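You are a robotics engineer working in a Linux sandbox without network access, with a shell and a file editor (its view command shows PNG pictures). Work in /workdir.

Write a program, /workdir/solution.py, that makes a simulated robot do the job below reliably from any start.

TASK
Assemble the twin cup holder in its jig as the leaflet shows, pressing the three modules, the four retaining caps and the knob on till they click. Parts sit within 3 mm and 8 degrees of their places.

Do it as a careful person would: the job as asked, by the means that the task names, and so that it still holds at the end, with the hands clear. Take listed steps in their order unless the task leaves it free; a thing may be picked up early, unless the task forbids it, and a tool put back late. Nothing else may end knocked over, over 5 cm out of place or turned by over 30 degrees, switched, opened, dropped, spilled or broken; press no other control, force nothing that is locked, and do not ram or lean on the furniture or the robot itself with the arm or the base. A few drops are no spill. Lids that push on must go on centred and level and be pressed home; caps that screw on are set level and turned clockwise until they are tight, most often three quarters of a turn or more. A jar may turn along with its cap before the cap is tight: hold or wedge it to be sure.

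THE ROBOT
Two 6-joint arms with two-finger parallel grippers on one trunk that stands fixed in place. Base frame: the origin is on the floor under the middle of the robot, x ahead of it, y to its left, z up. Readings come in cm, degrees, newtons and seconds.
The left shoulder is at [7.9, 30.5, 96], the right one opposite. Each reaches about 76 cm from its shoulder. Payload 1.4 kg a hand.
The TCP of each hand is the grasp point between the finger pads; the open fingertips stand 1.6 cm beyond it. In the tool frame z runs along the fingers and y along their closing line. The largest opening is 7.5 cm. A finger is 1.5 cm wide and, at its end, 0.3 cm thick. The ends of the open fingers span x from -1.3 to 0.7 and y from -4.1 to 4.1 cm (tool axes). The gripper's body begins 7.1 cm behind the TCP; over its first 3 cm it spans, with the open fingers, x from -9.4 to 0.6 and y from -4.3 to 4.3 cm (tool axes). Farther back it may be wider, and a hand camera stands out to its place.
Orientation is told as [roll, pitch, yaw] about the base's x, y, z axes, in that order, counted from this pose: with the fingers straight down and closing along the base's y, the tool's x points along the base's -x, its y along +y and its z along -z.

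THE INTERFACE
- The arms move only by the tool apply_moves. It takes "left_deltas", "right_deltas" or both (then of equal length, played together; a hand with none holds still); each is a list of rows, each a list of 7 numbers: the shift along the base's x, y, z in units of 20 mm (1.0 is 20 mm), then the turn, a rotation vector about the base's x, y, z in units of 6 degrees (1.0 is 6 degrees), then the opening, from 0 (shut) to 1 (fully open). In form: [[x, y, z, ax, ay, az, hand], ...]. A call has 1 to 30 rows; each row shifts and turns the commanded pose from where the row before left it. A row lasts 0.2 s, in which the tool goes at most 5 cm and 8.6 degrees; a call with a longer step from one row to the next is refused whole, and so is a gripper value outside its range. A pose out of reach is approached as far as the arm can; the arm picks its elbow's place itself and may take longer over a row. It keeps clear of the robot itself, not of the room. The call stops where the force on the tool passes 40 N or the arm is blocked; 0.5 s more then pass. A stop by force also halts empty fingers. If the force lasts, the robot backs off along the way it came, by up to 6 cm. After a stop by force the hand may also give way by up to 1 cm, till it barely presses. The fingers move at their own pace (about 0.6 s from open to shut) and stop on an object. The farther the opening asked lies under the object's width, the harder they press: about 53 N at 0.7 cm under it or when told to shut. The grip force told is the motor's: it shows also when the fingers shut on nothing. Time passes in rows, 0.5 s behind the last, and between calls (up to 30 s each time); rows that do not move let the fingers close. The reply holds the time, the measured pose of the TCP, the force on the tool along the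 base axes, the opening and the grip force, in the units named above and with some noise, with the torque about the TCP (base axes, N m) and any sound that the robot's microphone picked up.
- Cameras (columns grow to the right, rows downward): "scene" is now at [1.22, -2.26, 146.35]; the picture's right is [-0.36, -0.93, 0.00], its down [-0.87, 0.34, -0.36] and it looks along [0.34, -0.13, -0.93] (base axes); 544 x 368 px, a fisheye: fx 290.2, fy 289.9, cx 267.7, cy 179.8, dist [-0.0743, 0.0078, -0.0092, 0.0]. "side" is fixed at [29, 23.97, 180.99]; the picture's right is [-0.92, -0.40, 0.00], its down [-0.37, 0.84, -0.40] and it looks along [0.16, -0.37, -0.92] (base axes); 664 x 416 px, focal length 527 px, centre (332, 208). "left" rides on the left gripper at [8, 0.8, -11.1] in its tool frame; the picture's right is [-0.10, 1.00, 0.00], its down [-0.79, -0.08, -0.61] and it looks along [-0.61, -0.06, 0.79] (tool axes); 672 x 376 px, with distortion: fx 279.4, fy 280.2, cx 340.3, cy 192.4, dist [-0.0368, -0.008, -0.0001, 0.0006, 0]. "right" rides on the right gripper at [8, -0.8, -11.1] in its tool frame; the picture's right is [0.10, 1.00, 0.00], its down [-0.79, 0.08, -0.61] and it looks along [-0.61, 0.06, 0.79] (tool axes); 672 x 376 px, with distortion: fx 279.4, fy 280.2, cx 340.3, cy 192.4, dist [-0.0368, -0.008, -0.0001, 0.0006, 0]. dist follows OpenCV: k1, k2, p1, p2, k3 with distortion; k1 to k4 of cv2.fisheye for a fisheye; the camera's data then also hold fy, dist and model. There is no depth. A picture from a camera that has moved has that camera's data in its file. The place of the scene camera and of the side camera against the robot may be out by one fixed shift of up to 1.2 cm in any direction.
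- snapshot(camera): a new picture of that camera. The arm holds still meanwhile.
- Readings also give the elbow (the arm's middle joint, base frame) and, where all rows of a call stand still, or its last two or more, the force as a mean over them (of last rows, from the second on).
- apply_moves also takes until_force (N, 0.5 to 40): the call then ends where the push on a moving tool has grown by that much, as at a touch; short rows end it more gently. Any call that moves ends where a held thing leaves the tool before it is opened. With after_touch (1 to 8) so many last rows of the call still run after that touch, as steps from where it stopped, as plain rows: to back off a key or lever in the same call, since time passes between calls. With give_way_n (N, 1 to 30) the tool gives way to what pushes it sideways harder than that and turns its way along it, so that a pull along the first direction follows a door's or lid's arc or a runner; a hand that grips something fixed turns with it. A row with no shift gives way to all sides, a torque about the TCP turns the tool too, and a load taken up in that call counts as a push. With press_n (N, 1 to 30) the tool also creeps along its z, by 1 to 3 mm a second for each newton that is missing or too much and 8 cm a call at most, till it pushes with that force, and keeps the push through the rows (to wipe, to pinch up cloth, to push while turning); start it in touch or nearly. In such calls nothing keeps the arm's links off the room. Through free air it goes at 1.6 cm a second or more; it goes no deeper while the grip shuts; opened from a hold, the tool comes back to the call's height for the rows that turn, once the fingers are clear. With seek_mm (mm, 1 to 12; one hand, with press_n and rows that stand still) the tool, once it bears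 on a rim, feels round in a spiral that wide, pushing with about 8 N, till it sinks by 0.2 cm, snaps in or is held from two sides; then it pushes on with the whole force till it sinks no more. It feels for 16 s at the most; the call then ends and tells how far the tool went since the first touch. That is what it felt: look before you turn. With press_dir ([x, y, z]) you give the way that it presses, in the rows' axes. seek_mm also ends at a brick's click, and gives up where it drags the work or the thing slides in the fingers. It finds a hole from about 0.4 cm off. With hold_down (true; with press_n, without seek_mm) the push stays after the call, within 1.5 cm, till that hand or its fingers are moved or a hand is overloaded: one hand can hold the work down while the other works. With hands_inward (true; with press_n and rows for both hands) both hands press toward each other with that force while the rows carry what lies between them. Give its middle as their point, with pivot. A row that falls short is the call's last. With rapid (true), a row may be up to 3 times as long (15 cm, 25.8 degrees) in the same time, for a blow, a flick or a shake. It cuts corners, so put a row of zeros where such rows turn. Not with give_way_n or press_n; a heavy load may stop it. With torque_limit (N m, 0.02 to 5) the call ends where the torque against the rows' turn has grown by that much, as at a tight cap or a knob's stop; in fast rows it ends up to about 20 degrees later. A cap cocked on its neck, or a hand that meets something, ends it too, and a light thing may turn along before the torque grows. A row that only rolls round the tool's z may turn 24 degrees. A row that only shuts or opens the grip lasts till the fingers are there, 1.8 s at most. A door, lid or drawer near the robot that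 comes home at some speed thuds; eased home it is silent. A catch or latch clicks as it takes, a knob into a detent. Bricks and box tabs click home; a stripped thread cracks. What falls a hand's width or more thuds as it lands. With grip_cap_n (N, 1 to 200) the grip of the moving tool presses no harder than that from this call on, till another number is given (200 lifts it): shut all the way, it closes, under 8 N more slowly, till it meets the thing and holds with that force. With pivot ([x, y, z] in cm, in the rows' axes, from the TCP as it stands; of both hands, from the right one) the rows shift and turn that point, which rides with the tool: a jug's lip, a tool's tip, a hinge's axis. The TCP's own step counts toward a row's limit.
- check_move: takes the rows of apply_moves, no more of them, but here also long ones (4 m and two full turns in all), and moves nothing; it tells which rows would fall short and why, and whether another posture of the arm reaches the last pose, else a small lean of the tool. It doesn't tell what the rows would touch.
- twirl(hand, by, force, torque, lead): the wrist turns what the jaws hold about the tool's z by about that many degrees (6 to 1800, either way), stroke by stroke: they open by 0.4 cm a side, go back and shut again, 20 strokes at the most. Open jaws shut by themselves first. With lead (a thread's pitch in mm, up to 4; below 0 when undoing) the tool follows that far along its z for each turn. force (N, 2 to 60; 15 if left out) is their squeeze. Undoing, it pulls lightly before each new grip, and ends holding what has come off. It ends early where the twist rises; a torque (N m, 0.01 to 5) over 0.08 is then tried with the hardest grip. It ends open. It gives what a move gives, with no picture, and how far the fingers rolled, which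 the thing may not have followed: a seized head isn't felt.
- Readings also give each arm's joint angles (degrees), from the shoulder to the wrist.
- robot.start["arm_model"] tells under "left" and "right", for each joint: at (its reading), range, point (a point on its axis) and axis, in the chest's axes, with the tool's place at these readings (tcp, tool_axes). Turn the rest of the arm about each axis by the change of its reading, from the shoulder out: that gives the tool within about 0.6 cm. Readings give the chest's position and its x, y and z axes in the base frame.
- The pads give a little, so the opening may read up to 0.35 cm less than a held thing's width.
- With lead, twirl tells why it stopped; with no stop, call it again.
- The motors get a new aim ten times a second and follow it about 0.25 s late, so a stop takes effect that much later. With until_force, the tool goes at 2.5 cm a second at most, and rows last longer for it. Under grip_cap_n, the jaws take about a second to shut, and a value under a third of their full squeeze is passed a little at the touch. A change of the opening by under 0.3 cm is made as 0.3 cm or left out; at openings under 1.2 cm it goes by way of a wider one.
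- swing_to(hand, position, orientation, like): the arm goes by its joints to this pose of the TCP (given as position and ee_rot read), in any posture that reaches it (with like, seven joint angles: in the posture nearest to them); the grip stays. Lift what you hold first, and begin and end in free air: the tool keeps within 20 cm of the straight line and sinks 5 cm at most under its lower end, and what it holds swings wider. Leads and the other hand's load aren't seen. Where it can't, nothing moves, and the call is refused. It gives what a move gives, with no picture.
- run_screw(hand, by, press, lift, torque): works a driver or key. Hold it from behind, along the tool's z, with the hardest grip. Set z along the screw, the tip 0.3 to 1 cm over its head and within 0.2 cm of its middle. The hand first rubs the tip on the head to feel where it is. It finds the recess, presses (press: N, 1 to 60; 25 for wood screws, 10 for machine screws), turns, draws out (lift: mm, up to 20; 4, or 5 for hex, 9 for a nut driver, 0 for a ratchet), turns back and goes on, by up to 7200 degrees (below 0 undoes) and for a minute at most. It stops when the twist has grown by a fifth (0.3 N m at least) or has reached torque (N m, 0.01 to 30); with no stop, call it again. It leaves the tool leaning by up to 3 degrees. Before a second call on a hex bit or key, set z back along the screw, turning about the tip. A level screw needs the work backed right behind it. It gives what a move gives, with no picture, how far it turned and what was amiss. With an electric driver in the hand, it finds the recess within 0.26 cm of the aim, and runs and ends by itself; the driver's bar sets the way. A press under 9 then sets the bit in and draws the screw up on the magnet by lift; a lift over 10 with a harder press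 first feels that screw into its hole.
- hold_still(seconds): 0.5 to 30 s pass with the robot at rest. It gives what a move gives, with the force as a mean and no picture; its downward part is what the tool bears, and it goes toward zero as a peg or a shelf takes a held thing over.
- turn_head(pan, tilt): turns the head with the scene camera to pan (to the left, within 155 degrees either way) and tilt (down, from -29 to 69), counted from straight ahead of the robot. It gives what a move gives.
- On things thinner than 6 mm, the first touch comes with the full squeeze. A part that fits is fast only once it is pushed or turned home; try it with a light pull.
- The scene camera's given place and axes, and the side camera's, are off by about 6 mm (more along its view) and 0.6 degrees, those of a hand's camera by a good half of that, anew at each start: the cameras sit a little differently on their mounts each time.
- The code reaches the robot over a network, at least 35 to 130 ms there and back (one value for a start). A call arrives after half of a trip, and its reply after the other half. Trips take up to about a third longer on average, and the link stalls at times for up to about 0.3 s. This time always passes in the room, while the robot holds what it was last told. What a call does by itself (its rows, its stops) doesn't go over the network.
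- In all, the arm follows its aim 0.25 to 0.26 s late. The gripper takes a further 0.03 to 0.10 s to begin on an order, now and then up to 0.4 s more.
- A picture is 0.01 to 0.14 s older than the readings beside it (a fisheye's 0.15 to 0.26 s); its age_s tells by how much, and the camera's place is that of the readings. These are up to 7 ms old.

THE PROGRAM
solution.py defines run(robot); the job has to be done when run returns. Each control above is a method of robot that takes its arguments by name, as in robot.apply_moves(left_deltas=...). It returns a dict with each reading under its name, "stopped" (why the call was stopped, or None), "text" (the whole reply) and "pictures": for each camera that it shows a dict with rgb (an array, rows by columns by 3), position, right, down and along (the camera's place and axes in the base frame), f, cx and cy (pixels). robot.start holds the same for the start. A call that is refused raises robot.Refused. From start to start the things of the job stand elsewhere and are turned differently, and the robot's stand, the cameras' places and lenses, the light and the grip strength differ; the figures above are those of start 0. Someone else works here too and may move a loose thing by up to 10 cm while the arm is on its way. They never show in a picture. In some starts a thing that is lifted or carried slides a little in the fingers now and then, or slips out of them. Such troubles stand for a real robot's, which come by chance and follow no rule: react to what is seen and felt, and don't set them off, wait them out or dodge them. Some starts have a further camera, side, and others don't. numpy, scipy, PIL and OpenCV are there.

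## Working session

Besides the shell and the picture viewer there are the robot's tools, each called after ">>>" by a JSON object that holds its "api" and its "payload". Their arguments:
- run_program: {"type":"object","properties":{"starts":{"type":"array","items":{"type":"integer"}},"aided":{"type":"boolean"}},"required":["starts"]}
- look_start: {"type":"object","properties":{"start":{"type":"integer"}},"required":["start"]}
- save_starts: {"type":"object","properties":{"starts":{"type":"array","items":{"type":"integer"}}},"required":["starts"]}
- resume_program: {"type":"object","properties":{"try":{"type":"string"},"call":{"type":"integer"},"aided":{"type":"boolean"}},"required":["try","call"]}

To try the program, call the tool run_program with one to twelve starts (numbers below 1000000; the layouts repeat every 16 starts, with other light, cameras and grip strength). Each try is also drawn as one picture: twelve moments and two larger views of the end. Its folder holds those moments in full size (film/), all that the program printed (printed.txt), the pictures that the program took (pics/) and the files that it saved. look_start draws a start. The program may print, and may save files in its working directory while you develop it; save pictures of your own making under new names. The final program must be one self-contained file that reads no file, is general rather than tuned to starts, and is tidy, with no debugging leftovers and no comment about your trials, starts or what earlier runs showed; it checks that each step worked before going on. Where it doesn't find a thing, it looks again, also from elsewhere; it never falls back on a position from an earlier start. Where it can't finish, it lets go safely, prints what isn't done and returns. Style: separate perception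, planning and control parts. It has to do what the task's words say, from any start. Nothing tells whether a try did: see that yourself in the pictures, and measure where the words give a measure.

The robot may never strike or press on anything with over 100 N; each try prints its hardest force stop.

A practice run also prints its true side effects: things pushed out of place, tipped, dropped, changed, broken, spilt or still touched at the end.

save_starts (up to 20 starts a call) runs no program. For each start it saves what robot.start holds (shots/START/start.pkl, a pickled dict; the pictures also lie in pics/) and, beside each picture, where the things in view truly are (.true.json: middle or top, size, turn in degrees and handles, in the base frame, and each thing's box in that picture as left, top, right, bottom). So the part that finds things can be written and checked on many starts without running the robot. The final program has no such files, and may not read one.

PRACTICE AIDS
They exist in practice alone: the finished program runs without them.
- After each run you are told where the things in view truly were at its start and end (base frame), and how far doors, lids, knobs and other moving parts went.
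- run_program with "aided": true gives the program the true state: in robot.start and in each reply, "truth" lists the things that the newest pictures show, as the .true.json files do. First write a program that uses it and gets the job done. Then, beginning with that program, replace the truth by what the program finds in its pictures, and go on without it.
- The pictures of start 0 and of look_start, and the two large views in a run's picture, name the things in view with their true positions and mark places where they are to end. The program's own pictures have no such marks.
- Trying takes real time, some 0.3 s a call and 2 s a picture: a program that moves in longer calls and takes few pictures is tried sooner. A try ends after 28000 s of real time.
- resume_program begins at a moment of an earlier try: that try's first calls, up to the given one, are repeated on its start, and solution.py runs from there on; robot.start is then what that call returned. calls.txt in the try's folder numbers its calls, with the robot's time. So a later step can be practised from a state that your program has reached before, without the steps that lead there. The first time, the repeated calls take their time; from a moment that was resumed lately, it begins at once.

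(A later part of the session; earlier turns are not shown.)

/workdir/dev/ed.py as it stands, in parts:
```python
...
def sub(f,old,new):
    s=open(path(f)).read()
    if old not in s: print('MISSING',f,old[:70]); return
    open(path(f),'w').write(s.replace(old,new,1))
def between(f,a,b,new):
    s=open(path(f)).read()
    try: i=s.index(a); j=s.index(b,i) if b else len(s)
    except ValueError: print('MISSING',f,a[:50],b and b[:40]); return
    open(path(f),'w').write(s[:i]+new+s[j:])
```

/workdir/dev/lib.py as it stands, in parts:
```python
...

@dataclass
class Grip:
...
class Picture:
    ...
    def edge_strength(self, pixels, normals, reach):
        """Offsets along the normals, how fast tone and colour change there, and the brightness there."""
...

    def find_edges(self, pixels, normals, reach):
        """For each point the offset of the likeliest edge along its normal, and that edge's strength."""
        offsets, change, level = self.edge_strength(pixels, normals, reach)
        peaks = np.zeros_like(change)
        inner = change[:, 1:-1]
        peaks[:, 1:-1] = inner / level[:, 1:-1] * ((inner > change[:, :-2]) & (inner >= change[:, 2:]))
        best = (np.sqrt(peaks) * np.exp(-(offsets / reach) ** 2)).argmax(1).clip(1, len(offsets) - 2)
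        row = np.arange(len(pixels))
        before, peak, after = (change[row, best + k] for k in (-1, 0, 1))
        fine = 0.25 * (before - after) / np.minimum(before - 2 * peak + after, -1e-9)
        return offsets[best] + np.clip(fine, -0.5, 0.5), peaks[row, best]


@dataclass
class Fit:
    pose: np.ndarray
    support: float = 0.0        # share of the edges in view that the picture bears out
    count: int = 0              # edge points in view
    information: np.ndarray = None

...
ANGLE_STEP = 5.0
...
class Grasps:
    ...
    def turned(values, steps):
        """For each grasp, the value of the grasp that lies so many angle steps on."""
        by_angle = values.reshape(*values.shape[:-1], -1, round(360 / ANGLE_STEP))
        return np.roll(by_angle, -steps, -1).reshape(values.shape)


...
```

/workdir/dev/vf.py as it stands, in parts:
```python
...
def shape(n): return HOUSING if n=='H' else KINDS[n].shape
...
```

```bash
cd /workdir/dev; cat src/80_fit.py src/85_handle.py src/90_job.py; cat exp_debug.py cfg.json
```

```text
# ======================================================================================
# Control: fitting a held part
# ======================================================================================

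DOWN = -Z_AXIS


class Fitter:
    """Brings a held part into its place. The arm is soft, so the housing's walls can guide the part."""

    INSET = 0.25
    # For parts that go in level: how well they are aimed, and how deep they are once they have found their way.
    LEVEL = {"mat": (0.15, 0.6), "ring": (0.08, 0.3), "bezel": (0.06, 0.5), "cap": (0.06, 0.3), "knob": (0.06, 0.3),
             "dimmer": (0.06, 0.35), "lamp": (0.06, 0.35), "charger": (0.06, 0.35)}

    def __init__(self, hold, move, watcher, space):
        self.hold, self.arm, self.kind, self.watcher, self.space = hold, hold.arm, hold.part.kind, watcher, space
        self.goal, self.release = move.goal, move.release
        self.mouth = lifted(self.goal, self.kind.entry)

    def offset(self, point=(0, 0, 0)):
        """Where a point of the part is, in the part's axes, from where it is as the part enters."""
        return carry(inverse(self.mouth) @ self.hold.now, point) - point

    def above(self):
        """The tool's pose with the part clear over its place."""
        return lifted(self.mouth, 0.9) @ inverse(self.hold.pose)

    def _hover(self, landing, point, height, tolerance):
        """Brings the part to where the shoulder alone will lower it to a pose."""
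        held = self.hold.pose @ shift(*point)
        start = self.arm.arc(landing @ inverse(self.hold.pose), held[:3, 3], height) @ held
        return self.arm.trim(held, start, tolerance)

    def _touch(self, point, depth, force=1.0):
        """Lowers the part till a point of it is so deep, or till it rests on something."""
        on_tool = carry(self.hold.pose, point)
        self.arm.lower(on_tool, self.offset(point)[2] + depth, force)
        if self.offset(point)[2] > 0.05 - depth / 2:
            self.arm.lower(on_tool, self.offset(point)[2] + depth, force + 1.2)

    def _sink(self, force):
        """Pushes the part straight down to where it is let go."""
        arm, now = self.arm, self.hold.now
        end = lifted(self.goal, self.release - 0.1)
        tools = straight(now, end, 0.45) @ inverse(self.hold.pose)
        arm.push(arm.readings_for(tools), [force * DOWN] * len(tools), self.hold.pose[:3, 3])

    def _sound(self):
        """Rests the part on the housing beside its place: one camera alone can't tell how far away it is."""
        level, point = self.watcher.world.top_level(), self.hold.pose[:3, 3]
        spot = plan_sounding(self.space, self.hold, self.goal, level)
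        if spot is not None:
            high = self.above()[2, 3]
            self.arm.slide(lifted(spot, self.mouth[2, 3] + 0.9 - level) @ inverse(self.hold.pose), 0.15)
            self._hover(spot, np.zeros(3), 0.8, 0.2)
            self.arm.lower(point, self.hold.now[2, 3] - level + 0.2, 2.0)
            self.watcher.resting(self.hold, level)
            self.arm.slide(lifted(self.arm.tool, high - self.arm.tool[2, 3]), 0.2)
            self.arm.slide(self.above(), 0.15)

    def _corners(self):
        """The corners that may go first, those best that the arm reaches with ease and the camera sees."""
        def drawback(signs):
            tool = self.mouth @ self.kind.tilted(signs) @ inverse(self.hold.pose)
            return self.space.posture_cost(self.arm.hand, tool)[0] - self.mouth[:3, :2] @ signs @ tool[:3, 0]
        ranked = sorted(self.kind.corners, key=drawback)
        return [np.array(signs) for signs in ranked[:2] if drawback(signs) < drawback(ranked[0]) + 8]

    def _corner_first(self, signs):
        """Dips one corner of the tilted part into the pocket, slides it against the walls and rights it."""
        arm, way, corner = self.arm, np.r_[signs, 0.0], self.kind.corner(signs)

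        def at(height, share, inset=0.0):
            return self.mouth @ shift(*(height * Z_AXIS - inset * way)) @ self.kind.tilted(signs, share)

        self._hover(at(-0.1, 1, self.INSET), corner, 0.55, 0.12)
        log(' hover', signs, self.offset(corner) * (*signs, 1))  #dbg
        self._touch(corner, 0.15)
        inside = -self.offset(corner)[:2] * signs
        log(' touch', self.offset(corner) * (*signs, 1))  #dbg
        if inside.min() < 0.03 or inside.max() > 0.55:
            return False
        point, push = carry(self.hold.pose, corner), self.mouth[:3, :3] @ unit(way)
        for force in (2.3, 3.3, 4.3):
            step = arm.wrist_step(point, self.mouth[:3, :2] @ (signs * (inside + 0.03)) + 0.1 * DOWN) * (0, 1, 0, 1, 1, 0)
            step[1] = max(step[1], 0.05)
            forces = np.outer((1.5, 1.5, 2, 2.5), DOWN) + np.outer((0.5, 0.9, 1, 1), force * push)
            arm.push([arm.q + step] * 4, forces, point, 0)
            inside = -self.offset(corner)[:2] * signs
            log(' bias', force, self.offset(corner) * (*signs, 1))  #dbg
            if inside.max() < 0:
                break
        if inside.min() < -0.7:
            return False
        depth = self.offset(corner)[2]
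        poses = [at(depth - lower, share) for lower, share in zip((0.03, 0.08, 0.15, 0.25, 0.4), (0.8, 0.6, 0.4, 0.2, 0))]
        arm.push(arm.readings_for(np.array(poses) @ inverse(self.hold.pose)),
                 3 * DOWN + np.outer((1, 1, 0.9, 0.6, 0.2), min(force, 3) * push), point, 0)
        log(' right', self.offset())  #dbg
        self._sink(3.0)
        log(' sunk', self.offset())  #dbg
        return self.offset()[2] < -0.6

    def _level(self):
        """Lowers the level part, and stirs it if it comes to rest too high."""
        origin, (tolerance, deep) = np.zeros(3), self.LEVEL[self.kind.name]
        self._hover(self.mouth, origin, 0.35, tolerance)
        log(' hover', self.offset())  #dbg
        self._touch(origin, deep + 0.1)
        log(' touch', self.offset())  #dbg
        for radius in (0.15, 0.25):
            if self.offset()[2] > -deep:
                self.arm.stir(self.hold.pose[:3, 3], radius, 1.5, 0.5 * (self.kind.shape.radius > 6))
                log(' stir', self.offset())  #dbg
        if self.offset()[2] > -deep:
            return False
        if self.offset()[2] > 0.2 + self.release - self.kind.entry:
            self._sink(2.0)
            log(' sunk', self.offset())  #dbg
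        return True

    def _seen_inside(self):
        """Whether the picture shows the part within its place."""
        self.arm.relax()
        self.watcher.over_housing(self.hold)
        offset = self.offset()
        log(' seen', offset)  #dbg
        return norm(offset[:2]) < 0.35 and offset[2] < -min(0.3, 0.5 * self.kind.entry)

    def insert(self):
        """Tries till the part has gone in. Parts with a bevel go in level, the others corner first."""
        for attempt in range(6):
            self.watcher.over_housing(self.hold)
            if not self.kind.flat and attempt % 3 == 0:
                self._sound()
                self.watcher.over_housing(self.hold)
            if self.kind.name in self.LEVEL and not (self.kind.corners and attempt % 3 == 2):
                felt = self._level()
            else:
                corners = self._corners()
                felt = self._corner_first(corners[attempt % len(corners)])
            seen = self._seen_inside()
            log('ATTEMPT', self.kind.name, attempt, felt, seen)  #dbg
            if seen:
                return
            self.arm.slide(self.above(), 0.2)
        raise Setback(f"a {self.kind.name} won't go into its place")


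# ======================================================================================
# Control: handling the parts
# ======================================================================================

CLICK_FORCES = (10, 18, 24, 29, 33, 37, 41)


class Handler:
    """Brings loose parts into the housing, move by move, and checks each move."""

    def __init__(self, hands, watcher, scout):
        self.hands, self.watcher, self.scout, self.world = hands, watcher, scout, hands.world
        self.lost_at = None

    def _lose(self, part, place):
        """Forgets where a part is, so that it is searched for."""
        self.world.parts.remove(part)
        self.lost_at = place
        return Setback(f"a {part.kind.name} is not where it should be")

    def _approach(self, part):
        """Plans the part's next move and hovers over it, till the plan holds for what the hand sees there."""
        for _ in range(5):
            move = plan_move(self.hands.space(part), self.world, part)
            log('plan', part.kind.name, move.hand, 'drag' * move.drag, 'lean', round(lean_of(part.pose @ move.grasp)), round(lean_of(move.goal @ move.grasp)), 'cost', float(move.cost), 'place', move.place, move.release, 'pad', carry(move.grasp, PAD))  #dbg
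            if move.cost >= NEVER:
                raise Setback(f"a {part.kind.name} lies out of reach")
            arm, planned = self.hands.arms[move.hand], part.pose
            arm.grip = move.width + (0 if move.drag else OPENING_MARGIN)
            height = carry(planned, part.kind.shape.vertices)[:, 2].max() - TABLE_Z
            self.hands.travel(arm, lifted(planned @ move.grasp, 3.5 if move.drag else max(4.5, height + 3)))
            if not self.watcher.locate(arm, part):
                raise self._lose(part, part.middle)
            if part.kind.module and part.certainty < 0.2:
                self.scout.inspect(part)
                part.certainty = max(part.certainty, 0.2)
                continue
            change = gap(part.pose, planned)
            if move.drag:
                move.grasp = inverse(part.pose) @ shift(*change[:3]) @ planned @ move.grasp
            cost = self.hands.space(part).cost(move.hand, (part.pose @ move.grasp)[None], arm.grip)[0]
            if norm(change[:3]) < 1.5 and norm(change[3:]) < 12 and cost < NEVER:
                return arm, move
        raise Setback(f"no grasp of a {part.kind.name} holds good")

    @staticmethod
    def _descend(arm, tool, point):
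        """Comes down on a pose from above, aimed by a point on the tool."""
        arm.slide(lifted(tool, 1.8))
        arm.trim(shift(*point), lifted(tool, 1.8) @ shift(*point), 0.2)
        arm.slide(tool, 0.15)

    def _drag(self, arm, part, move):
        start = part.pose @ move.grasp
        tip = TIP - np.sign(start[2, 1]) * Y_AXIS * move.width / 2
        way = (move.goal - part.pose)[:3, 3] * (1, 1, 0)
        self._descend(arm, lifted(start, 0.3), tip)
        arm.lower(tip, 0.8, 2.0)
        log(' on', gap(arm.tool @ shift(*tip), start @ shift(*tip)))  #dbg
        tools = straight(arm.tool, shift(*way) @ lifted(start, -0.2), 0.6)
        arm.push(arm.readings_for(tools), [2.5 * DOWN + unit(way)] * len(tools), tip)
        log(' dragged', gap(arm.tool @ shift(*tip), start @ shift(*tip)), way)  #dbg
        arm.slide(lifted(arm.tool, 4.5))
        self.world.parts.remove(part)
        self.lost_at = part.middle + 0.6 * way

    def _pick(self, arm, part, move):
        tool = part.pose @ move.grasp
        self._descend(arm, tool, PAD)
        if part.kind.flat:
            arm.lower(PAD, max(arm.tool[2, 3] - tool[2, 3], 0) + 0.1, 0.7)
        log(' at', gap(tool @ shift(*PAD), arm.tool @ shift(*PAD)))  #dbg
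        held = inverse(arm.tool) @ part.pose
        arm.set_grip(0)
        log(' grip', arm.width, move.width)  #dbg
        if abs(arm.width + 0.12 - move.width) > 0.3:
            arm.set_grip(move.width + OPENING_MARGIN)
            arm.slide(lifted(arm.tool, 4.5))
            raise Setback(f"the grip missed a {part.kind.name}")
        return Hold(arm, part, pinched(held, move.grasp), arm.width)

    def _release(self, hold):
        arm = hold.arm
        arm.relax()
        hold.part.pose = hold.now
        arm.set_grip(hold.width + 0.1 + RELEASE_MARGIN)
        arm.slide(lifted(arm.tool, 4.5))

    def _set_down(self, hold, goal):
        arm, kind = hold.arm, hold.part.kind
        tool = goal @ inverse(hold.pose)
        self.hands.travel(arm, lifted(tool, 2.0), hold)
        arm.slide(tool, 0.15)
        arm.lower(hold.pose[:3, 3], hold.now[2, 3] - goal[2, 3] + 0.1, 0.5)
        log(' set', gap(hold.now, goal))  #dbg
        self._release(hold)
        hold.part.pose = settled(kind, hold.part.pose)

    def _poke(self, part, goal, forces):
        """Presses a part that sits in its place down with the fingertips; gives the arm that did it."""
        kind, space = part.kind, self.hands.space(part)
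        body = kind.shape.prisms[0].vertices()
        top = kind.shape.skin[np.abs(kind.shape.skin[:, 2] - body[:, 2].max()) < 0.05].mean(0)
        shaft, proud = kind.height - top[2], max(part.pose[2, 3] - goal[2, 3], 0)
        opening = 0.95 * (shaft > 0.5)
        cost, tool, hand = min(((*plan_poke(space, hand, carry(lifted(goal, 0.3), top), opening), hand) for hand in HANDS),
                               key=lambda option: option[0])
        if cost >= NEVER:
            raise Setback(f"a {kind.name} can't be pressed home")
        arm, tool = self.hands.arms[hand], lifted(tool, proud - 0.3)
        arm.grip = opening
        self.hands.travel(arm, lifted(tool, shaft + 1.5))
        self.watcher.anchor(arm, arm.look(), [(kind.shape, part.pose)], part)
        arm.trim(shift(*TIP_EDGE), lifted(tool, shaft + 0.5) @ shift(*TIP_EDGE), 0.1)
        if opening:
            arm.slide(arm.arc(tool, TIP_EDGE, 0.5), 0.1)
        arm.lower(TIP_EDGE, arm.tool[2, 3] - tool[2, 3] + 0.2, 1.0)
        arm.lower(TIP_EDGE, arm.tool[2, 3] - tool[2, 3] + proud + 0.1, 3.0)
        log(' poke', hand, cost, lean_of(tool), carry(inverse(goal) @ arm.tool, TIP_EDGE) - top)  #dbg
        arm.press(TIP_EDGE, forces)
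        arm.slide(lifted(arm.tool, 4.5))
        return arm

    def _fit(self, hold, move):
        arm, part, kind = hold.arm, hold.part, hold.part.kind
        fitter, clicks = Fitter(hold, move, self.watcher, self.hands.space(part)), self.hands.clicks
        self.hands.travel(arm, fitter.above(), hold)
        fitter.insert()
        if kind.clicks and not kind.module and self.hands.clicks == clicks:
            arm.press(hold.pose[:3, 3], CLICK_FORCES[:4])
        self._release(hold)
        for attempt in range(4):
            sighting, step = self.watcher.in_place(arm, part, move.place)
            if sighting.fit.support < 0.35:
                raise self._lose(part, part.middle)
            part.pose = nudge(move.goal, step)
            if step[2] < 0.3 and (self.hands.clicks > clicks or not kind.clicks) or attempt == 2:
                part.pose, part.place = move.goal, move.place
                return
            arm = self._poke(part, move.goal, CLICK_FORCES if kind.clicks else (6,))
        raise Setback(f"a {kind.name} won't go home")

    def advance(self, part):
        """Makes the next move on a part's way into the housing."""
        arm, move = self._approach(part)
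        if move.drag:
            self._drag(arm, part, move)
            return
        hold, origin = self._pick(arm, part, move), part.pose
        try:
            arm.slide(lifted(arm.tool, 4), 0.4)
            self.watcher.in_hand(hold, arm.look(), 1.5)
            if move.place is None:
                self._set_down(hold, move.goal)
            else:
                self._fit(hold, move)
        except Setback:
            if hold.firm:
                self._set_down(hold, origin)
            elif part in self.world.parts:
                self._lose(part, carry(hold.now, part.kind.shape.centre))
            raise


# ======================================================================================
# The job
# ======================================================================================

class Job:
    """Works through the leaflet."""

    SPARE_MOVES = 12

    def __init__(self, robot):
        arms = {hand: Arm(robot, hand) for hand in HANDS}
        for arm in arms.values():
            arm.take_over()
        self.world = World(find_housing(robot, arms))
        self.hands, self.watcher = Hands(arms, self.world), Watcher(self.world)
        self.scout = Scout(self.hands, self.watcher)
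        self.handler = Handler(self.hands, self.watcher, self.scout)

    def fit_one(self, kind):
        """Brings one more part of a kind into the housing."""
        world, wanted = self.world, len(self.world.free_places(kind)) - 1
        for count in range(self.SPARE_MOVES):
            if world.missing(kind):
                self.scout.search(kind, self.handler.lost_at)
            try:
                self.handler.advance(min(world.loose(kind), key=lambda p: norm(p.middle - world.housing[:3, 3])))
            except Setback as setback:
                log('SETBACK', repr(setback))  #dbg
                if count == self.SPARE_MOVES - 1:
                    raise
            if len(world.free_places(kind)) == wanted:
                return
        raise Setback(f"a {kind.name} does not get into the housing")

    def assemble(self):
        self.scout.take_stock()
        for kind in KINDS.values():
            while self.world.free_places(kind):
                self.fit_one(kind)


def run(robot):
    job = Job(robot)
    try:
        job.assemble()
    finally:
        job.hands.park()
# ---- development harness
import os,pickle,traceback,time,rec,json
START=int(os.getcwd().split('start')[-1].split('_')[0])
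CFG=json.load(open('/workdir/dev/cfg.json'))
def save_state(job,robot):
    arms=job.hands.arms; keep={h:(a.robot,a.reply) for h,a in arms.items()}
    for a in arms.values(): a.robot=None; a.reply={k:v for k,v in a.reply.items() if k!='pictures'}
    S=dict(H=job.world.housing,parts=[(p.kind.name,p.pose,p.certainty,p.place) for p in job.world.parts],arms={h:({k:v for k,v in a.__dict__.items() if k!='calibration'},a.calibration.__dict__) for h,a in arms.items()})
    pickle.dump(S,open(f'state_{robot.n}.pkl','wb'))
    for h,a in arms.items(): a.robot,a.reply=keep[h]
    log('STATE',robot.n,'cpu',time.process_time())
def load_state(robot,path):
    S=pickle.load(open(path,'rb')); job=Job.__new__(Job); arms={}
    for h,(d,c) in S['arms'].items():
        a=arms[h]=Arm.__new__(Arm); a.__dict__.update(d); a.robot=robot; a.calibration=Calibration.__new__(Calibration); a.calibration.__dict__.update(c)
    job.world=World(S['H']); job.world.parts=[Part(KINDS[n],w,c,p) for n,w,c,p in S['parts']]
    job.hands,job.watcher=Hands(arms,job.world),Watcher(job.world); job.scout=Scout(job.hands,job.watcher); job.handler=Handler(job.hands,job.watcher,job.scout)
    return job
def run(robot):
    robot=rec.Rec(robot); plan=CFG.get(str(START),CFG.get('all'))
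    try:
        if CFG.get('resume'): robot.n=int(CFG['resume'].split('_')[-1][:-4]); job=load_state(robot,CFG['resume'])
        else: job=Job(robot); robot.note('H',H=job.world.housing); job.scout.take_stock(); save_state(job,robot)
        log('STOCK',[(k.name,job.world.missing(k)) for k in KINDS.values() if job.world.missing(k)])
        for name in plan or [k.name for k in KINDS.values() for _ in job.world.free_places(k)]:
            if name=='far':
                far=lambda p:min(norm(p.middle[:2]-BASE[h][:2]) for h in HANDS)
                for n in range(3):
                    p=max(job.world.loose(),key=far); log('FAR',p.kind.name,far(p))
                    if far(p)<65: break
                    job.handler.advance(p)
                    if job.world.missing(p.kind): job.scout.search(p.kind,job.handler.lost_at)
            else: job.fit_one(KINDS[name]); log('DONE',name)
            save_state(job,robot)
        job.hands.park(); log('END')
    except Exception:
        log('CRASH',traceback.format_exc()[-900:]); print(traceback.format_exc()[-200:])
{"0":["dimmer","lamp","charger","bezel","cap","knob"],"6":["bezel","cap","cap","cap"],"1":["dimmer","bezel","knob","cap"],"8":["charger","lamp","grip finger","grip finger"],"10":["dimmer","lamp","bezel","knob"],"2":["lamp","bezel","cap","cap"]}
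```

```bash
cd /workdir/dev; for f in build.py ed.py dbg.py rec.py o.sh vf.py sv.py plan_test.py t1.py; do echo "--- $f"; cat $f; done
```

```text
--- build.py
import sys,glob,re
src=''.join(open(f).read() for f in sorted(glob.glob('/workdir/dev/src/*.py')))
src=src.replace("import itertools\n","import itertools\nimport sys; sys.path.insert(0,'/workdir/dev'); from dbg import log, dump  #dbg\n",1)
open('/workdir/dev/lib.py','w').write(src)
if len(sys.argv)>1:
    if sys.argv[1]=='final': src=''.join(l for l in src.splitlines(True) if '#dbg' not in l); extra=''
    elif sys.argv[1]=='debug': extra='\n'+open('/workdir/dev/exp_debug.py').read()
    else: extra='\n'+open(f'/workdir/dev/{sys.argv[1]}.py').read()
    open('/workdir/solution.py','w').write(src.rstrip('\n')+'\n'+extra)
--- ed.py
import glob
def path(f): return glob.glob('/workdir/dev/src/'+f+'*')[0]
def sub(f,old,new):
    s=open(path(f)).read()
    if old not in s: print('MISSING',f,old[:70]); return
    open(path(f),'w').write(s.replace(old,new,1))
def between(f,a,b,new):
    s=open(path(f)).read()
    try: i=s.index(a); j=s.index(b,i) if b else len(s)
    except ValueError: print('MISSING',f,a[:50],b and b[:40]); return
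    open(path(f),'w').write(s[:i]+new+s[j:])
--- dbg.py
import numpy as np, re
ROBOT=[None]; F=[None]
def fmt(x):
    if isinstance(x,(float,np.floating)): return f'{x:.2f}'
    if isinstance(x,np.ndarray): return '['+' '.join(f'{v:.2f}' for v in x.ravel())+']'
    return str(x)
def log(*a):
    if ROBOT[0] is None: return
    if F[0] is None: F[0]=open('out.txt','a')
    print(f'{ROBOT[0].t:.0f}',re.sub(r'(?<![\d.])(-?)0\.',r'\1.',' '.join(map(fmt,a))),file=F[0],flush=True)
N=[0]
def dump(tag,p,*bodies):
    if ROBOT[0] is None: return ''
    ROBOT[0].note('fit',what=tag,pose=p.pose,covered=np.packbits(p.covered),bodies=list(bodies)); N[0]+=1
    return f'#{N[0]-1}'
--- rec.py
"""Development wrapper: records every call and reply to log.pkl."""
import pickle, time, atexit
class Rec:
    def __init__(s, robot):
        s._r=robot; s.start=robot.start; s.Refused=robot.Refused; s.log=[('start',{},robot.start,0.0)]; s.t0=time.time()
        s.f=open('log.pkl','wb'); pickle.dump(s.log[0],s.f); s.n=0; s.t=0
        import dbg; dbg.ROBOT[0]=s
    def __getattr__(s,name):
        fn=getattr(s._r,name)
        def call(**kw):
            s.n+=1
            r=fn(**kw)
            q=dict(r); s.t=r.get('t',s.t)
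            pickle.dump((name,kw,q,time.time()-s.t0),s.f); s.f.flush()
            return r
        return call
    def note(s,tag,**kw):
        pickle.dump(('note:'+tag,kw,{},time.time()-s.t0),s.f); s.f.flush()
def load(path):
    out=[]
    with open(path+'/log.pkl','rb') as f:
        while True:
            try: out.append(pickle.load(f))
            except (EOFError,pickle.UnpicklingError): return out
--- o.sh
#!/bin/bash
# o.sh RUN [exclude-pattern]
grep -v -E "    trim|TEXT (chest|head|hardest|stops so|left joints|right joints|stopped)|${2:-anchor}" /workdir/runs/$1/out.txt | tr -s ' ' | cut -c1-${3:-130}
--- vf.py
"""python vf.py RUN idx,idx,... [half] [nomarks]: crops of the fits noted in a run"""
from dv import *
def fits(run):
    out=[]; last=None
    for n,kw,r,t in rec.load('/workdir/runs/'+run):
        if n=='snapshot': last=r['pictures'][kw['camera']]
        if n=='note:fit':
            p=Picture(last,kw['pose']); p.covered=np.unpackbits(kw['covered'])[:p.covered.size].reshape(p.covered.shape); out.append((kw,p))
    return out
def shape(n): return HOUSING if n=='H' else KINDS[n].shape
def view(kw,p,half=None,size=330,mk=True,text=''):
    B=[(shape(n),w) for n,w in kw['bodies']]; s,w=B[0]
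    M=[marks(p,a,b,c,[x for x in B if x[0] is not a]) for (a,b),c in zip(B,[(255,0,255),(0,255,0),(0,255,255)]*3)] if mk else []
    return upright(p,carry(w,s.centre),half or s.radius*1.3+1,size,M,text+kw['what'],up=(0,0,1) if abs(unit(w[:3,3]-p.pose[:3,3])[2])<.97 else -p.pose[:3,1])
if __name__=='__main__':
    ims=[]
    for spec in sys.argv[1].split('+'):
        run,idx=spec.split(':'); F=fits(run)
        for i in (range(len(F)) if idx=='all' else map(int,idx.split(','))): ims.append(view(*F[i],float(sys.argv[2]) if len(sys.argv)>2 and float(sys.argv[2]) else None,int(sys.argv[4]) if len(sys.argv)>4 else 330,len(sys.argv)<4 or sys.argv[3]=='1',f'{i} '))
    save(tiles(ims,min(len(ims),4 if len(ims)<13 else 6)))
--- sv.py
from dv import *
import lib
D=pickle.load(open('d016.pkl','rb')); LAY=pickle.load(open('lay.pkl','rb'))
def pic(v):
    p=Picture(v['pic'],v['pose']); p.cover_hand(v['tool'],v['width']); return p
def survey(st):
    H,V,T=D[st]; w=World(H); S=Survey(w)
    for v in V:
        if v['tag']=='survey':
            p=pic(v); S.add(p,p.at_height(p.middle-(0,34),TABLE_Z))
    Ht=LAY[st][0]; T=[(kind_of(t['name']),carry(H@inverse(Ht),t['centre'])*[1,1,0]+[0,0,t['centre'][2]]) for t in T]
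    return w,S,T
if __name__=='__main__':
    for st in map(int,sys.argv[1].split(',')):
        w,S,T=survey(st); print('start',st)
        for K in (KINDS[kind_of(k)] for k in sys.argv[2].split(',')) if len(sys.argv)>2 else sorted(KINDS.values(),key=lambda k:-k.shape.radius):
            t0=time.process_time(); C=S.candidates(K); dt=time.process_time()-t0; out=[]
            for s in C[:len(K.places)+2]:
                e=min([norm(s.middle[:2]-c[:2]) for n,c in T if n==K.name],default=99); ov=any(overlap(K,s.fit.pose,p) for p in w.parts)
                out.append(f'{s.score:.2f}'+('x' if ov else '')+(f'[{e:.1f}]' if e<2.5 else '(%.0f,%.0f)'%tuple(carry(inverse(w.housing),s.middle)[:2])))
                if w.missing(K) and not ov and s.score>.4: w.parts.append(Part(K,settled(K,s.fit.pose)))
            print(f' {K.name[:6]} {dt:.1f}s',*out,'MISSING' if w.missing(K) else '',end=' |')
        print()
--- plan_test.py
from dv import *
lay=pickle.load(open('lay.pkl','rb')); rng=np.random.default_rng(0)
def cals():
    out={}
    for h in HANDS:
        c=Calibration(h,Fit(camera_mount(h),1,1,np.eye(6))); c.values[9:15]=rng.normal(0,1,6)*[1,.6,.5,2.5,2,2]; out[h]=c
    return out
def world_of(st):
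    H,P=lay[st]; H=H.copy(); H[2,3]=HOUSING_TOP; w=World(H)
    for k,c,yaw,size in P:
        K=KINDS[kind_of(k)]; w.parts.append(Part(K,K.lying(1 if K.module else 0,yaw,c)))
    return w
if __name__=='__main__':
  for st in map(int,sys.argv[1:]):
    w=world_of(st); C=cals(); t0=time.time(); line=[]
    for K in KINDS.values():
        while w.loose(K):
            p=min(w.loose(K),key=lambda p:norm(p.middle-w.housing[:3,3])); txt=''
            for n in range(6):
                m=plan_move(Space(Relief(w,p),C),w,p)
                if m.cost>=NEVER or n==5: txt+=f' FAIL({p.pose[0,3]:.0f},{p.pose[1,3]:.0f})'; p.place=w.free_places(K)[0]; p.pose=w.housing@K.places[p.place]; break
                txt+=f' {"D"*m.drag}{m.hand[0].upper()}{lean_of(p.pose@m.grasp):.0f}>{lean_of(m.goal@m.grasp):.0f}'+(f'[{m.cost:.0f}]' if n==0 else '')
                p.pose=m.goal
                if m.place is not None: p.place=m.place; txt+=f'^{m.release}' if m.release else ''; break
                p.pose=settled(K,m.goal)
            if txt.count('>')>1+K.module or 'FAIL' in txt or m.cost>10: line.append(K.name[:4]+txt)
    print(st,f'{time.time()-t0:.0f}s',' |'.join(line),flush=True)
--- t1.py
from vf import *
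F=fits('018_start10'); kw,p=F[80]; K=KINDS['knob']; w=kw['bodies'][0][1]
f=Finder(p); true=shift(.47,1.16,.14)@w
ims=[]
for st in (true,w):
    s=f.judge(K,st,spread((1,1,.25),(.7,.7,12)),.4); print(s.score,s.fit.support,s.fit.count,gap(s.fit.pose,true),f.hollow(K,s.fit.pose))
    i=edges_in_view(p,K.shape,s.fit.pose); P=carry(s.fit.pose,K.shape.points[i]); px,n=p.normals(P,K.shape.tangents[i]@s.fit.pose[:3,:3].T); o,stg=p.find_edges(px,n,2)
    good=(abs(o)<.7)&(stg>EDGE_FLOOR); weak=(abs(o)<.7)&~good
    ims.append(upright(p,carry(true,K.shape.centre),2.5,500,[(P[good],(0,255,0)),(P[weak],(255,255,0)),(P[~good&~weak],(255,0,0))]))
ims.append(upright(p,carry(true,K.shape.centre),2.5,500))
save(tiles(ims,3))
```

```bash
cd /workdir/dev; cat dv.py | head -60; python - <<'E'
from ed import *
sub('62','by_angle = values.reshape(*values.shape[:-1], -1, round(360 / ANGLE_STEP))','count = round(360 / ANGLE_STEP)\n        by_angle = values.reshape(*values.shape[:-1], values.shape[-1] // count, count)')
E
python build.py; (python plan_test.py 0 1 2 3 4 5 6 7 & python plan_test.py 8 9 10 11 12 13 14 15; wait) 2>&1 | sort -n
```

```text
"""Development helpers."""
import sys; sys.path.insert(0,'/workdir/dev')
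from lib import *
from shots import shots
import rec, pickle, time
np.set_printoptions(precision=2,suppress=True,linewidth=170)
def gam(im,g=0.6): return (255*(im/255.)**g).astype('u1')
def save(im,f='/tmp/a.png'): cv2.imwrite(f,np.ascontiguousarray(im[...,::-1]))
def told(r,h): return pose(Rotation.from_euler('xyz',r[h+'_ee_rot'],degrees=True).as_matrix()@FINGERS_DOWN,r[h+'_position'])
def tiles(ims,cols):
    ims=list(ims)
    while len(ims)%cols: ims.append(ims[0]*0)
    return np.vstack([np.hstack(ims[i:i+cols]) for i in range(0,len(ims),cols)])
def crop(pic,centre,half,size=300,marks=(),text='',g=.7):
    """zoomed crop round a 3-D point; marks: list of (points3d, colour)"""
    c=pic.project(np.array(centre,float)); w=half*280/norm(centre-pic.pose[:3,3]); k=size/(2*w)
    M=np.array([[k,0,size/2-k*c[0]],[0,k,size/2-k*c[1]]]); im=cv2.warpAffine(gam(pic.rgb,g),M,(size,size),flags=cv2.INTER_CUBIC)
    for P,col in marks:
        if len(P):
            for u in pic.project(P)@M[:,:2].T+M[:,2]:
                if np.abs(u).max()<5000: cv2.circle(im,(int(u[0]*8),int(u[1]*8)),8,col,-1,cv2.LINE_AA,3)
    for i,t in enumerate(text.split('\n')): cv2.putText(im,t,(3,12+13*i),0,.42,(255,255,0),1,cv2.LINE_AA)
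    return im
def marks(pic,shape,where,col=(255,0,255),others=()): return (carry(where,shape.points[edges_in_view(pic,shape,where,others)]),col)
def upright(pic,centre,half,size=300,marks=(),text='',g=.7,up=(0,0,1),gain=1.):
    """virtual pinhole view aimed at a 3-D point, with 'up' upward"""
    centre=np.array(centre,float); e=pic.pose[:3,3]; z=unit(centre-e); x=unit(np.cross(z,up)); y=np.cross(z,x); d=norm(centre-e)
    u=(np.arange(size)-size/2+.5)/size*2*half; P=centre+u[None,:,None]*x+u[:,None,None]*y
    im=gam(np.clip(pic.sample(pic.rgb,pic.project(P),cv2.INTER_CUBIC)*gain,0,255),g)
    for Q,col in marks:
        if len(Q):
            v=np.asarray(Q)-e; v=np.c_[v@x,v@y]/(v@z)[:,None]*d/half*size/2+size/2-.5
            for w in v:
                if np.abs(w).max()<5000: cv2.circle(im,(int(w[0]*8),int(w[1]*8)),7,col,-1,cv2.LINE_AA,3)
    for i,t in enumerate(text.split('\n')): cv2.putText(im,t,(3,12+13*i),0,.42,(255,255,0),1,cv2.LINE_AA)
    return im
def escore(pic,shape,where,others=(),cap=.08,mean=False):
    i=edges_in_view(pic,shape,where,others)
    if len(i)<2: return 0.
    px,n=pic.normals(carry(where,shape.points[i]),shape.tangents[i]@where[:3,:3].T)
    o,s,l=pic.edge_strength(px,n,1); v=np.sqrt(np.minimum(s[:,len(o)//2]/l.mean(1),3*cap)/cap)
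    return v.mean() if mean else v.sum()
def scan(make,P,views,keys,span,n=9,rounds=2,refit=None,mean=True):
    P=dict(P)
    for r in range(rounds):
        for k in keys:
            sp=(span[k] if isinstance(span,dict) else span)/(1+r); xs=P[k]+np.linspace(-sp,sp,n); sc=[]
            for x in xs:
                sh=make({**P,k:x}); sc.append(sum(escore(p,sh,w,mean=mean) for p,w in views))
            sc=np.array(sc); j=int(np.clip(sc.argmax(),1,n-2)); c=np.polyfit(xs[j-1:j+2]-xs[j],sc[j-1:j+2],2)
            P[k]=float(xs[j]+np.clip(-c[1]/2/min(c[0],-1e-9),-sp/4,sp/4))
        if refit: views=refit(make(P),views)
        print({k:round(v,3) for k,v in P.items()},flush=True)
    return P,views
MASK=np.zeros((376,672),'u1')
cv2.fillPoly(MASK,[np.array([[120,305],[160,245],[262,148],[276,150],[264,300],[345,296],[345,335],[405,335],[408,165],[422,162],[545,300],[480,376],[130,376]])],1)
def load_views(run):
    """pictures of a data run with their readings; housing pose"""
    L=rec.load('/workdir/runs/'+run); H=[kw['H'] for n,kw,r,t in L if n=='note:H'][0]; start=L[0][2]
    return [s for s in shots(run)],H,start
0 6s mat L0>0[6] R15>15^1.0 |grip L15>15[6] R10>10^1.0 |grip DL68>68[34] L45>45 R10>10^1.0 |grip L5>5[7] R20>20^1.0 |grip L55>55[12] R20>20^1.0 |grip L40>40[9] R25>25^1.0 |lamp R0>0[14] L50>35 R15>15^1.0 |beze R12>12[12]
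1 5s mat L10>10[8] R25>25^1.0 |grip DL65>65[48] L50>50 R15>15^1.0 |grip L0>0[7] L20>20^1.0 |grip L50>50[9] R20>20^1.0 |dimm R20>20[15] L50>35 R20>20^1.0 |lamp FAIL(41,-7) |ring L45>45[8] R20>20 |beze R19>19[13]
2 7s mat L0>0[12] R35>35 R10>10^1.0 |grip L20>20[6] R10>10^1.0 |grip L50>45[11] R20>20^1.0 |dimm R20>20[15] R50>35 R20>20^1.0 |lamp R40>40[17] R50>35 R15>15^1.0 |char R35>35[14] R25>55 R10>10^0.5 |beze R48>48[23] R30>30
3 7s mat L0>0[6] R15>15^1.0 |grip L20>20[8] R10>10^1.0 |grip L10>10[6] R10>10^1.0 |grip L55>55[11] R20>20^1.0 |grip L10>10[8] R25>25^1.0 |dimm R40>40[18] L50>35 R20>20^1.0 |lamp DR55>55[31] R40>40 L50>35 R15>15^1.0 |ring L50>50[7] R15>15 |beze DL75>75[40] L40>40 |knob R50>50[7] R10>10
4 6s grip L50>50[7] R10>10^1.0 |grip L55>55[12] R25>25^1.0 |grip L5>5[11] L35>35^1.0 |dimm R25>25[18] L50>35 R25>25^1.0 |lamp R10>10[14] L50>35 R20>20^1.0 |ring L50>50[9] L20>20 |beze R40>40[14] R15>15
5 7s mat DL72>72[50] L50>50 R50>50 R10>10^1.0 |grip L20>20[6] R10>10^1.0 |grip L55>55[10] R10>10^1.0 |grip L10>10[8] R25>25^1.0 |dimm R0>0[14] R50>35 R20>20^1.0 |lamp R15>15[14] L50>35 R15>15^1.0 |char R10>10[13] L50>35 R10>10^0.5 |ring L45>45[6] R15>15 |ring R45>45[6] R15>15 |beze R32>32[21] R15>15
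6 5s grip L55>55[8] R10>10^1.0 |grip L0>0[6] R10>10^1.0 |grip DL75>75[37] L50>50 R20>20^1.0 |grip L20>20[9] R25>25^1.0 |dimm R10>10[14] L50>35 R20>20^1.0 |beze R6>6[11]
7 6s mat R35>35[7] R10>10^1.0 |grip L25>25[6] R10>10^1.0 |grip L15>15[7] R20>20^1.0 |grip DL58>58[31] L35>35 |grip L0>0[9] R30>30^1.0 |dimm R15>15[15] L50>35 R20>20^1.0 |char R0>0[13] R50>35 R10>10^0.5 |ring L50>50[7] R15>15 |beze R42>42[20] R15>15
8 7s grip L25>25[7] R20>20^1.0 |grip L15>15[9] R25>25^1.0 |lamp DR75>75[36] DR50>50 R25>25 L50>35 R15>15^1.0 |char R0>0[13] R50>35 R10>10^0.5 |ring L50>50[7] R15>15 |beze R19>19[13]
9 6s mat L0>0[9] R30>30^1.5 |grip L55>50[11] R10>10^1.0 |grip DL50>50[30] L25>25 R25>25^1.0 |lamp R15>15[14] R50>35 R10>10^1.0 |char R25>25[14] L50>35 R10>10^0.5 |ring R45>45[6] R15>15 |beze R13>13[12] |cap R50>50[8] R15>15
10 5s grip L15>15[6] R10>10^1.0 |grip L50>50[10] R20>20^1.0 |dimm R20>20[14] L50>35 R15>15^1.0 |ring R50>50[7] R15>15 |ring R50>50[7] R15>15 |beze R13>13[13] |cap R50>50[7] R10>10
11 7s grip L55>55[11] R20>20 |grip L25>25[9] R30>30^1.0 |dimm R15>15[15] L50>35 R20>20^1.0 |lamp R0>0[14] R50>35 R15>15^1.0 |char R0>0[13] R50>35 R10>10^0.5 |ring L50>50[7] R15>15 |beze DL68>68[37] L45>45
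12 8s grip L40>40[7] R10>10^1.0 |grip L0>0[6] R15>15^1.0 |grip L25>25[7] R15>15^1.0 |grip L15>15[7] R20>20^1.0 |grip L0>0[8] R25>25^1.0 |dimm R40>40[17] R50>35 R20>20^1.0 |lamp R0>0[14] R50>35 R15>15^1.0 |char DR72>72[38] R45>45 R50>35 R10>10^0.5 |ring L50>50[7] R15>15 |beze R13>13[12] |cap R50>50[7] R10>10
13 6s mat L0>0[6] R20>20^1.0 |grip L0>0[7] R20>20^1.0 |grip DL60>60[32] L45>45 R20>20 |grip L0>0[9] R25>25^1.0 |dimm R20>20[15] L50>35 R20>20^1.0 |lamp R45>45[17] R50>35 R15>15^1.0 |beze R30>30[12]
14 6s mat L0>0[13] R40>40 R10>10^1.0 |grip L45>45[11]^1.0 |dimm DR63>63[36] R45>45 L50>35 R20>20^1.0 |char R20>20[13] R50>35 R10>10^0.5 |ring L50>50[8] L20>20 |beze R50>50[17] R25>25
15 6s mat L0>0[10] R30>30^1.5 |grip L45>45[8] R10>10^1.0 |grip L10>10[8] R25>25^1.0 |dimm R40>40[15] L50>35 R20>20^1.0 |lamp DR72>72[36] R45>45 R50>35 R15>15^1.0 |beze R13>13[12]
```

```bash
cd /workdir/dev; python - <<'E'
from ed import *
between('40','    def find_edges','@dataclass','''    def find_edges(self, pixels, normals, reach):
        """For each point the offset of the likeliest edge along its normal, and that edge's strength.

        An edge counts by how much it stands out of the shading beside it, so that soft shadows count little.
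        """
        offsets, change, level = self.edge_strength(pixels, normals, reach + 2)
        shading = cv2.erode(change, np.ones((1, 11), np.uint8))
        offsets, change, level, shading = offsets[4:-4], change[:, 4:-4], level[:, 4:-4], shading[:, 4:-4]
        peaks = np.zeros_like(change)
        inner = change[:, 1:-1]
        peaks[:, 1:-1] = ((change - shading) / level)[:, 1:-1] * ((inner > change[:, :-2]) & (inner >= change[:, 2:]))
        best = (np.sqrt(peaks) * np.exp(-(offsets / reach) ** 2)).argmax(1).clip(1, len(offsets) - 2)
        row = np.arange(len(pixels))
        before, peak, after = (change[row, best + k] for k in (-1, 0, 1))
        fine = 0.25 * (before - after) / np.minimum(before - 2 * peak + after, -1e-9)
        return offsets[best] + np.clip(fine, -0.5, 0.5), peaks[row, best]


''')
E
python build.py; python t1.py; cat /tmp/old.txt | cut -c1-220
```

```text
0.575 0.575 80 [-0.34 -0.42  0.09  0.24 -0.03  2.41] False
0.6049382716049383 0.6049382716049383 81 [-0.46 -1.11 -0.22  0.07 -0.49 -3.82] False
start 0
 knob 1.8s 0.81[0.9] 0.72(-44,10) 0.61(22,-15)  | cap 3.9s 0.91(21,-11) 0.89(30,16) 0.89[0.9] 0.88(18,7) 0.65(16,26) 0.63(20,29)  |
start 1
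 knob 2.3s 0.49(-38,15) 0.47(29,-3) 0.45(0,11)  | cap 4.2s 0.93(29,-3) 0.89(7,-15) 0.86(4,-9) 0.78[0.7] 0.63(-1,28) 0.54(-23,30)  |
start 2
 knob 2.1s 0.82[1.0] 0.67(-44,10) 0.53(-2,14)  | cap 4.1s 0.90[0.8] 0.87(17,3) 0.87(17,-15) 0.85(11,-13) 0.63(29,-10) 0.56(-11,25)  |
start 3
 knob 2.0s 0.84[1.9] 0.68(-44,10) 0.52(-12,-7)  | cap 4.9s 0.88[2.0] 0.88[1.4] 0.86(24,5) 0.85(18,7) 0.64x(17,20) 0.62(32,2)  |
start 4
 knob 1.8s 0.77[2.3] 0.73(-44,9) 0.56(-5,22)  | cap 4.3s 0.89(-6,-9) 0.88(21,-11) 0.87[2.4] 0.82[2.4] 0.64(-31,3) 0.60(-3,-16)  |
start 5
 knob 1.7s 0.65[1.1] 0.52(-0,13) 0.51(21,-0)  | cap 4.1s 0.88[0.8] 0.88(21,-15) 0.87(29,-6) 0.87(25,-10) 0.67(5,29) 0.60(21,-1)  |
start 6
 knob 2.3s 0.78[0.8] 0.58(-44,10) 0.57(-9,13)  | cap 4.8s 0.90[0.8] 0.85(27,-6) 0.84[0.9] 0.84(4,-13) 0.64(12,5) 0.63(20,26)  |
start 7
 knob 1.2s 0.79[0.9] 0.52(-8,26) 0.46(-9,24)  | cap 3.2s 0.88(-3,-10) 0.85[0.9] 0.59(-3,29) 0.58x(11,-10) 0.55(-7,26) 0.51(-3,27)  |
```

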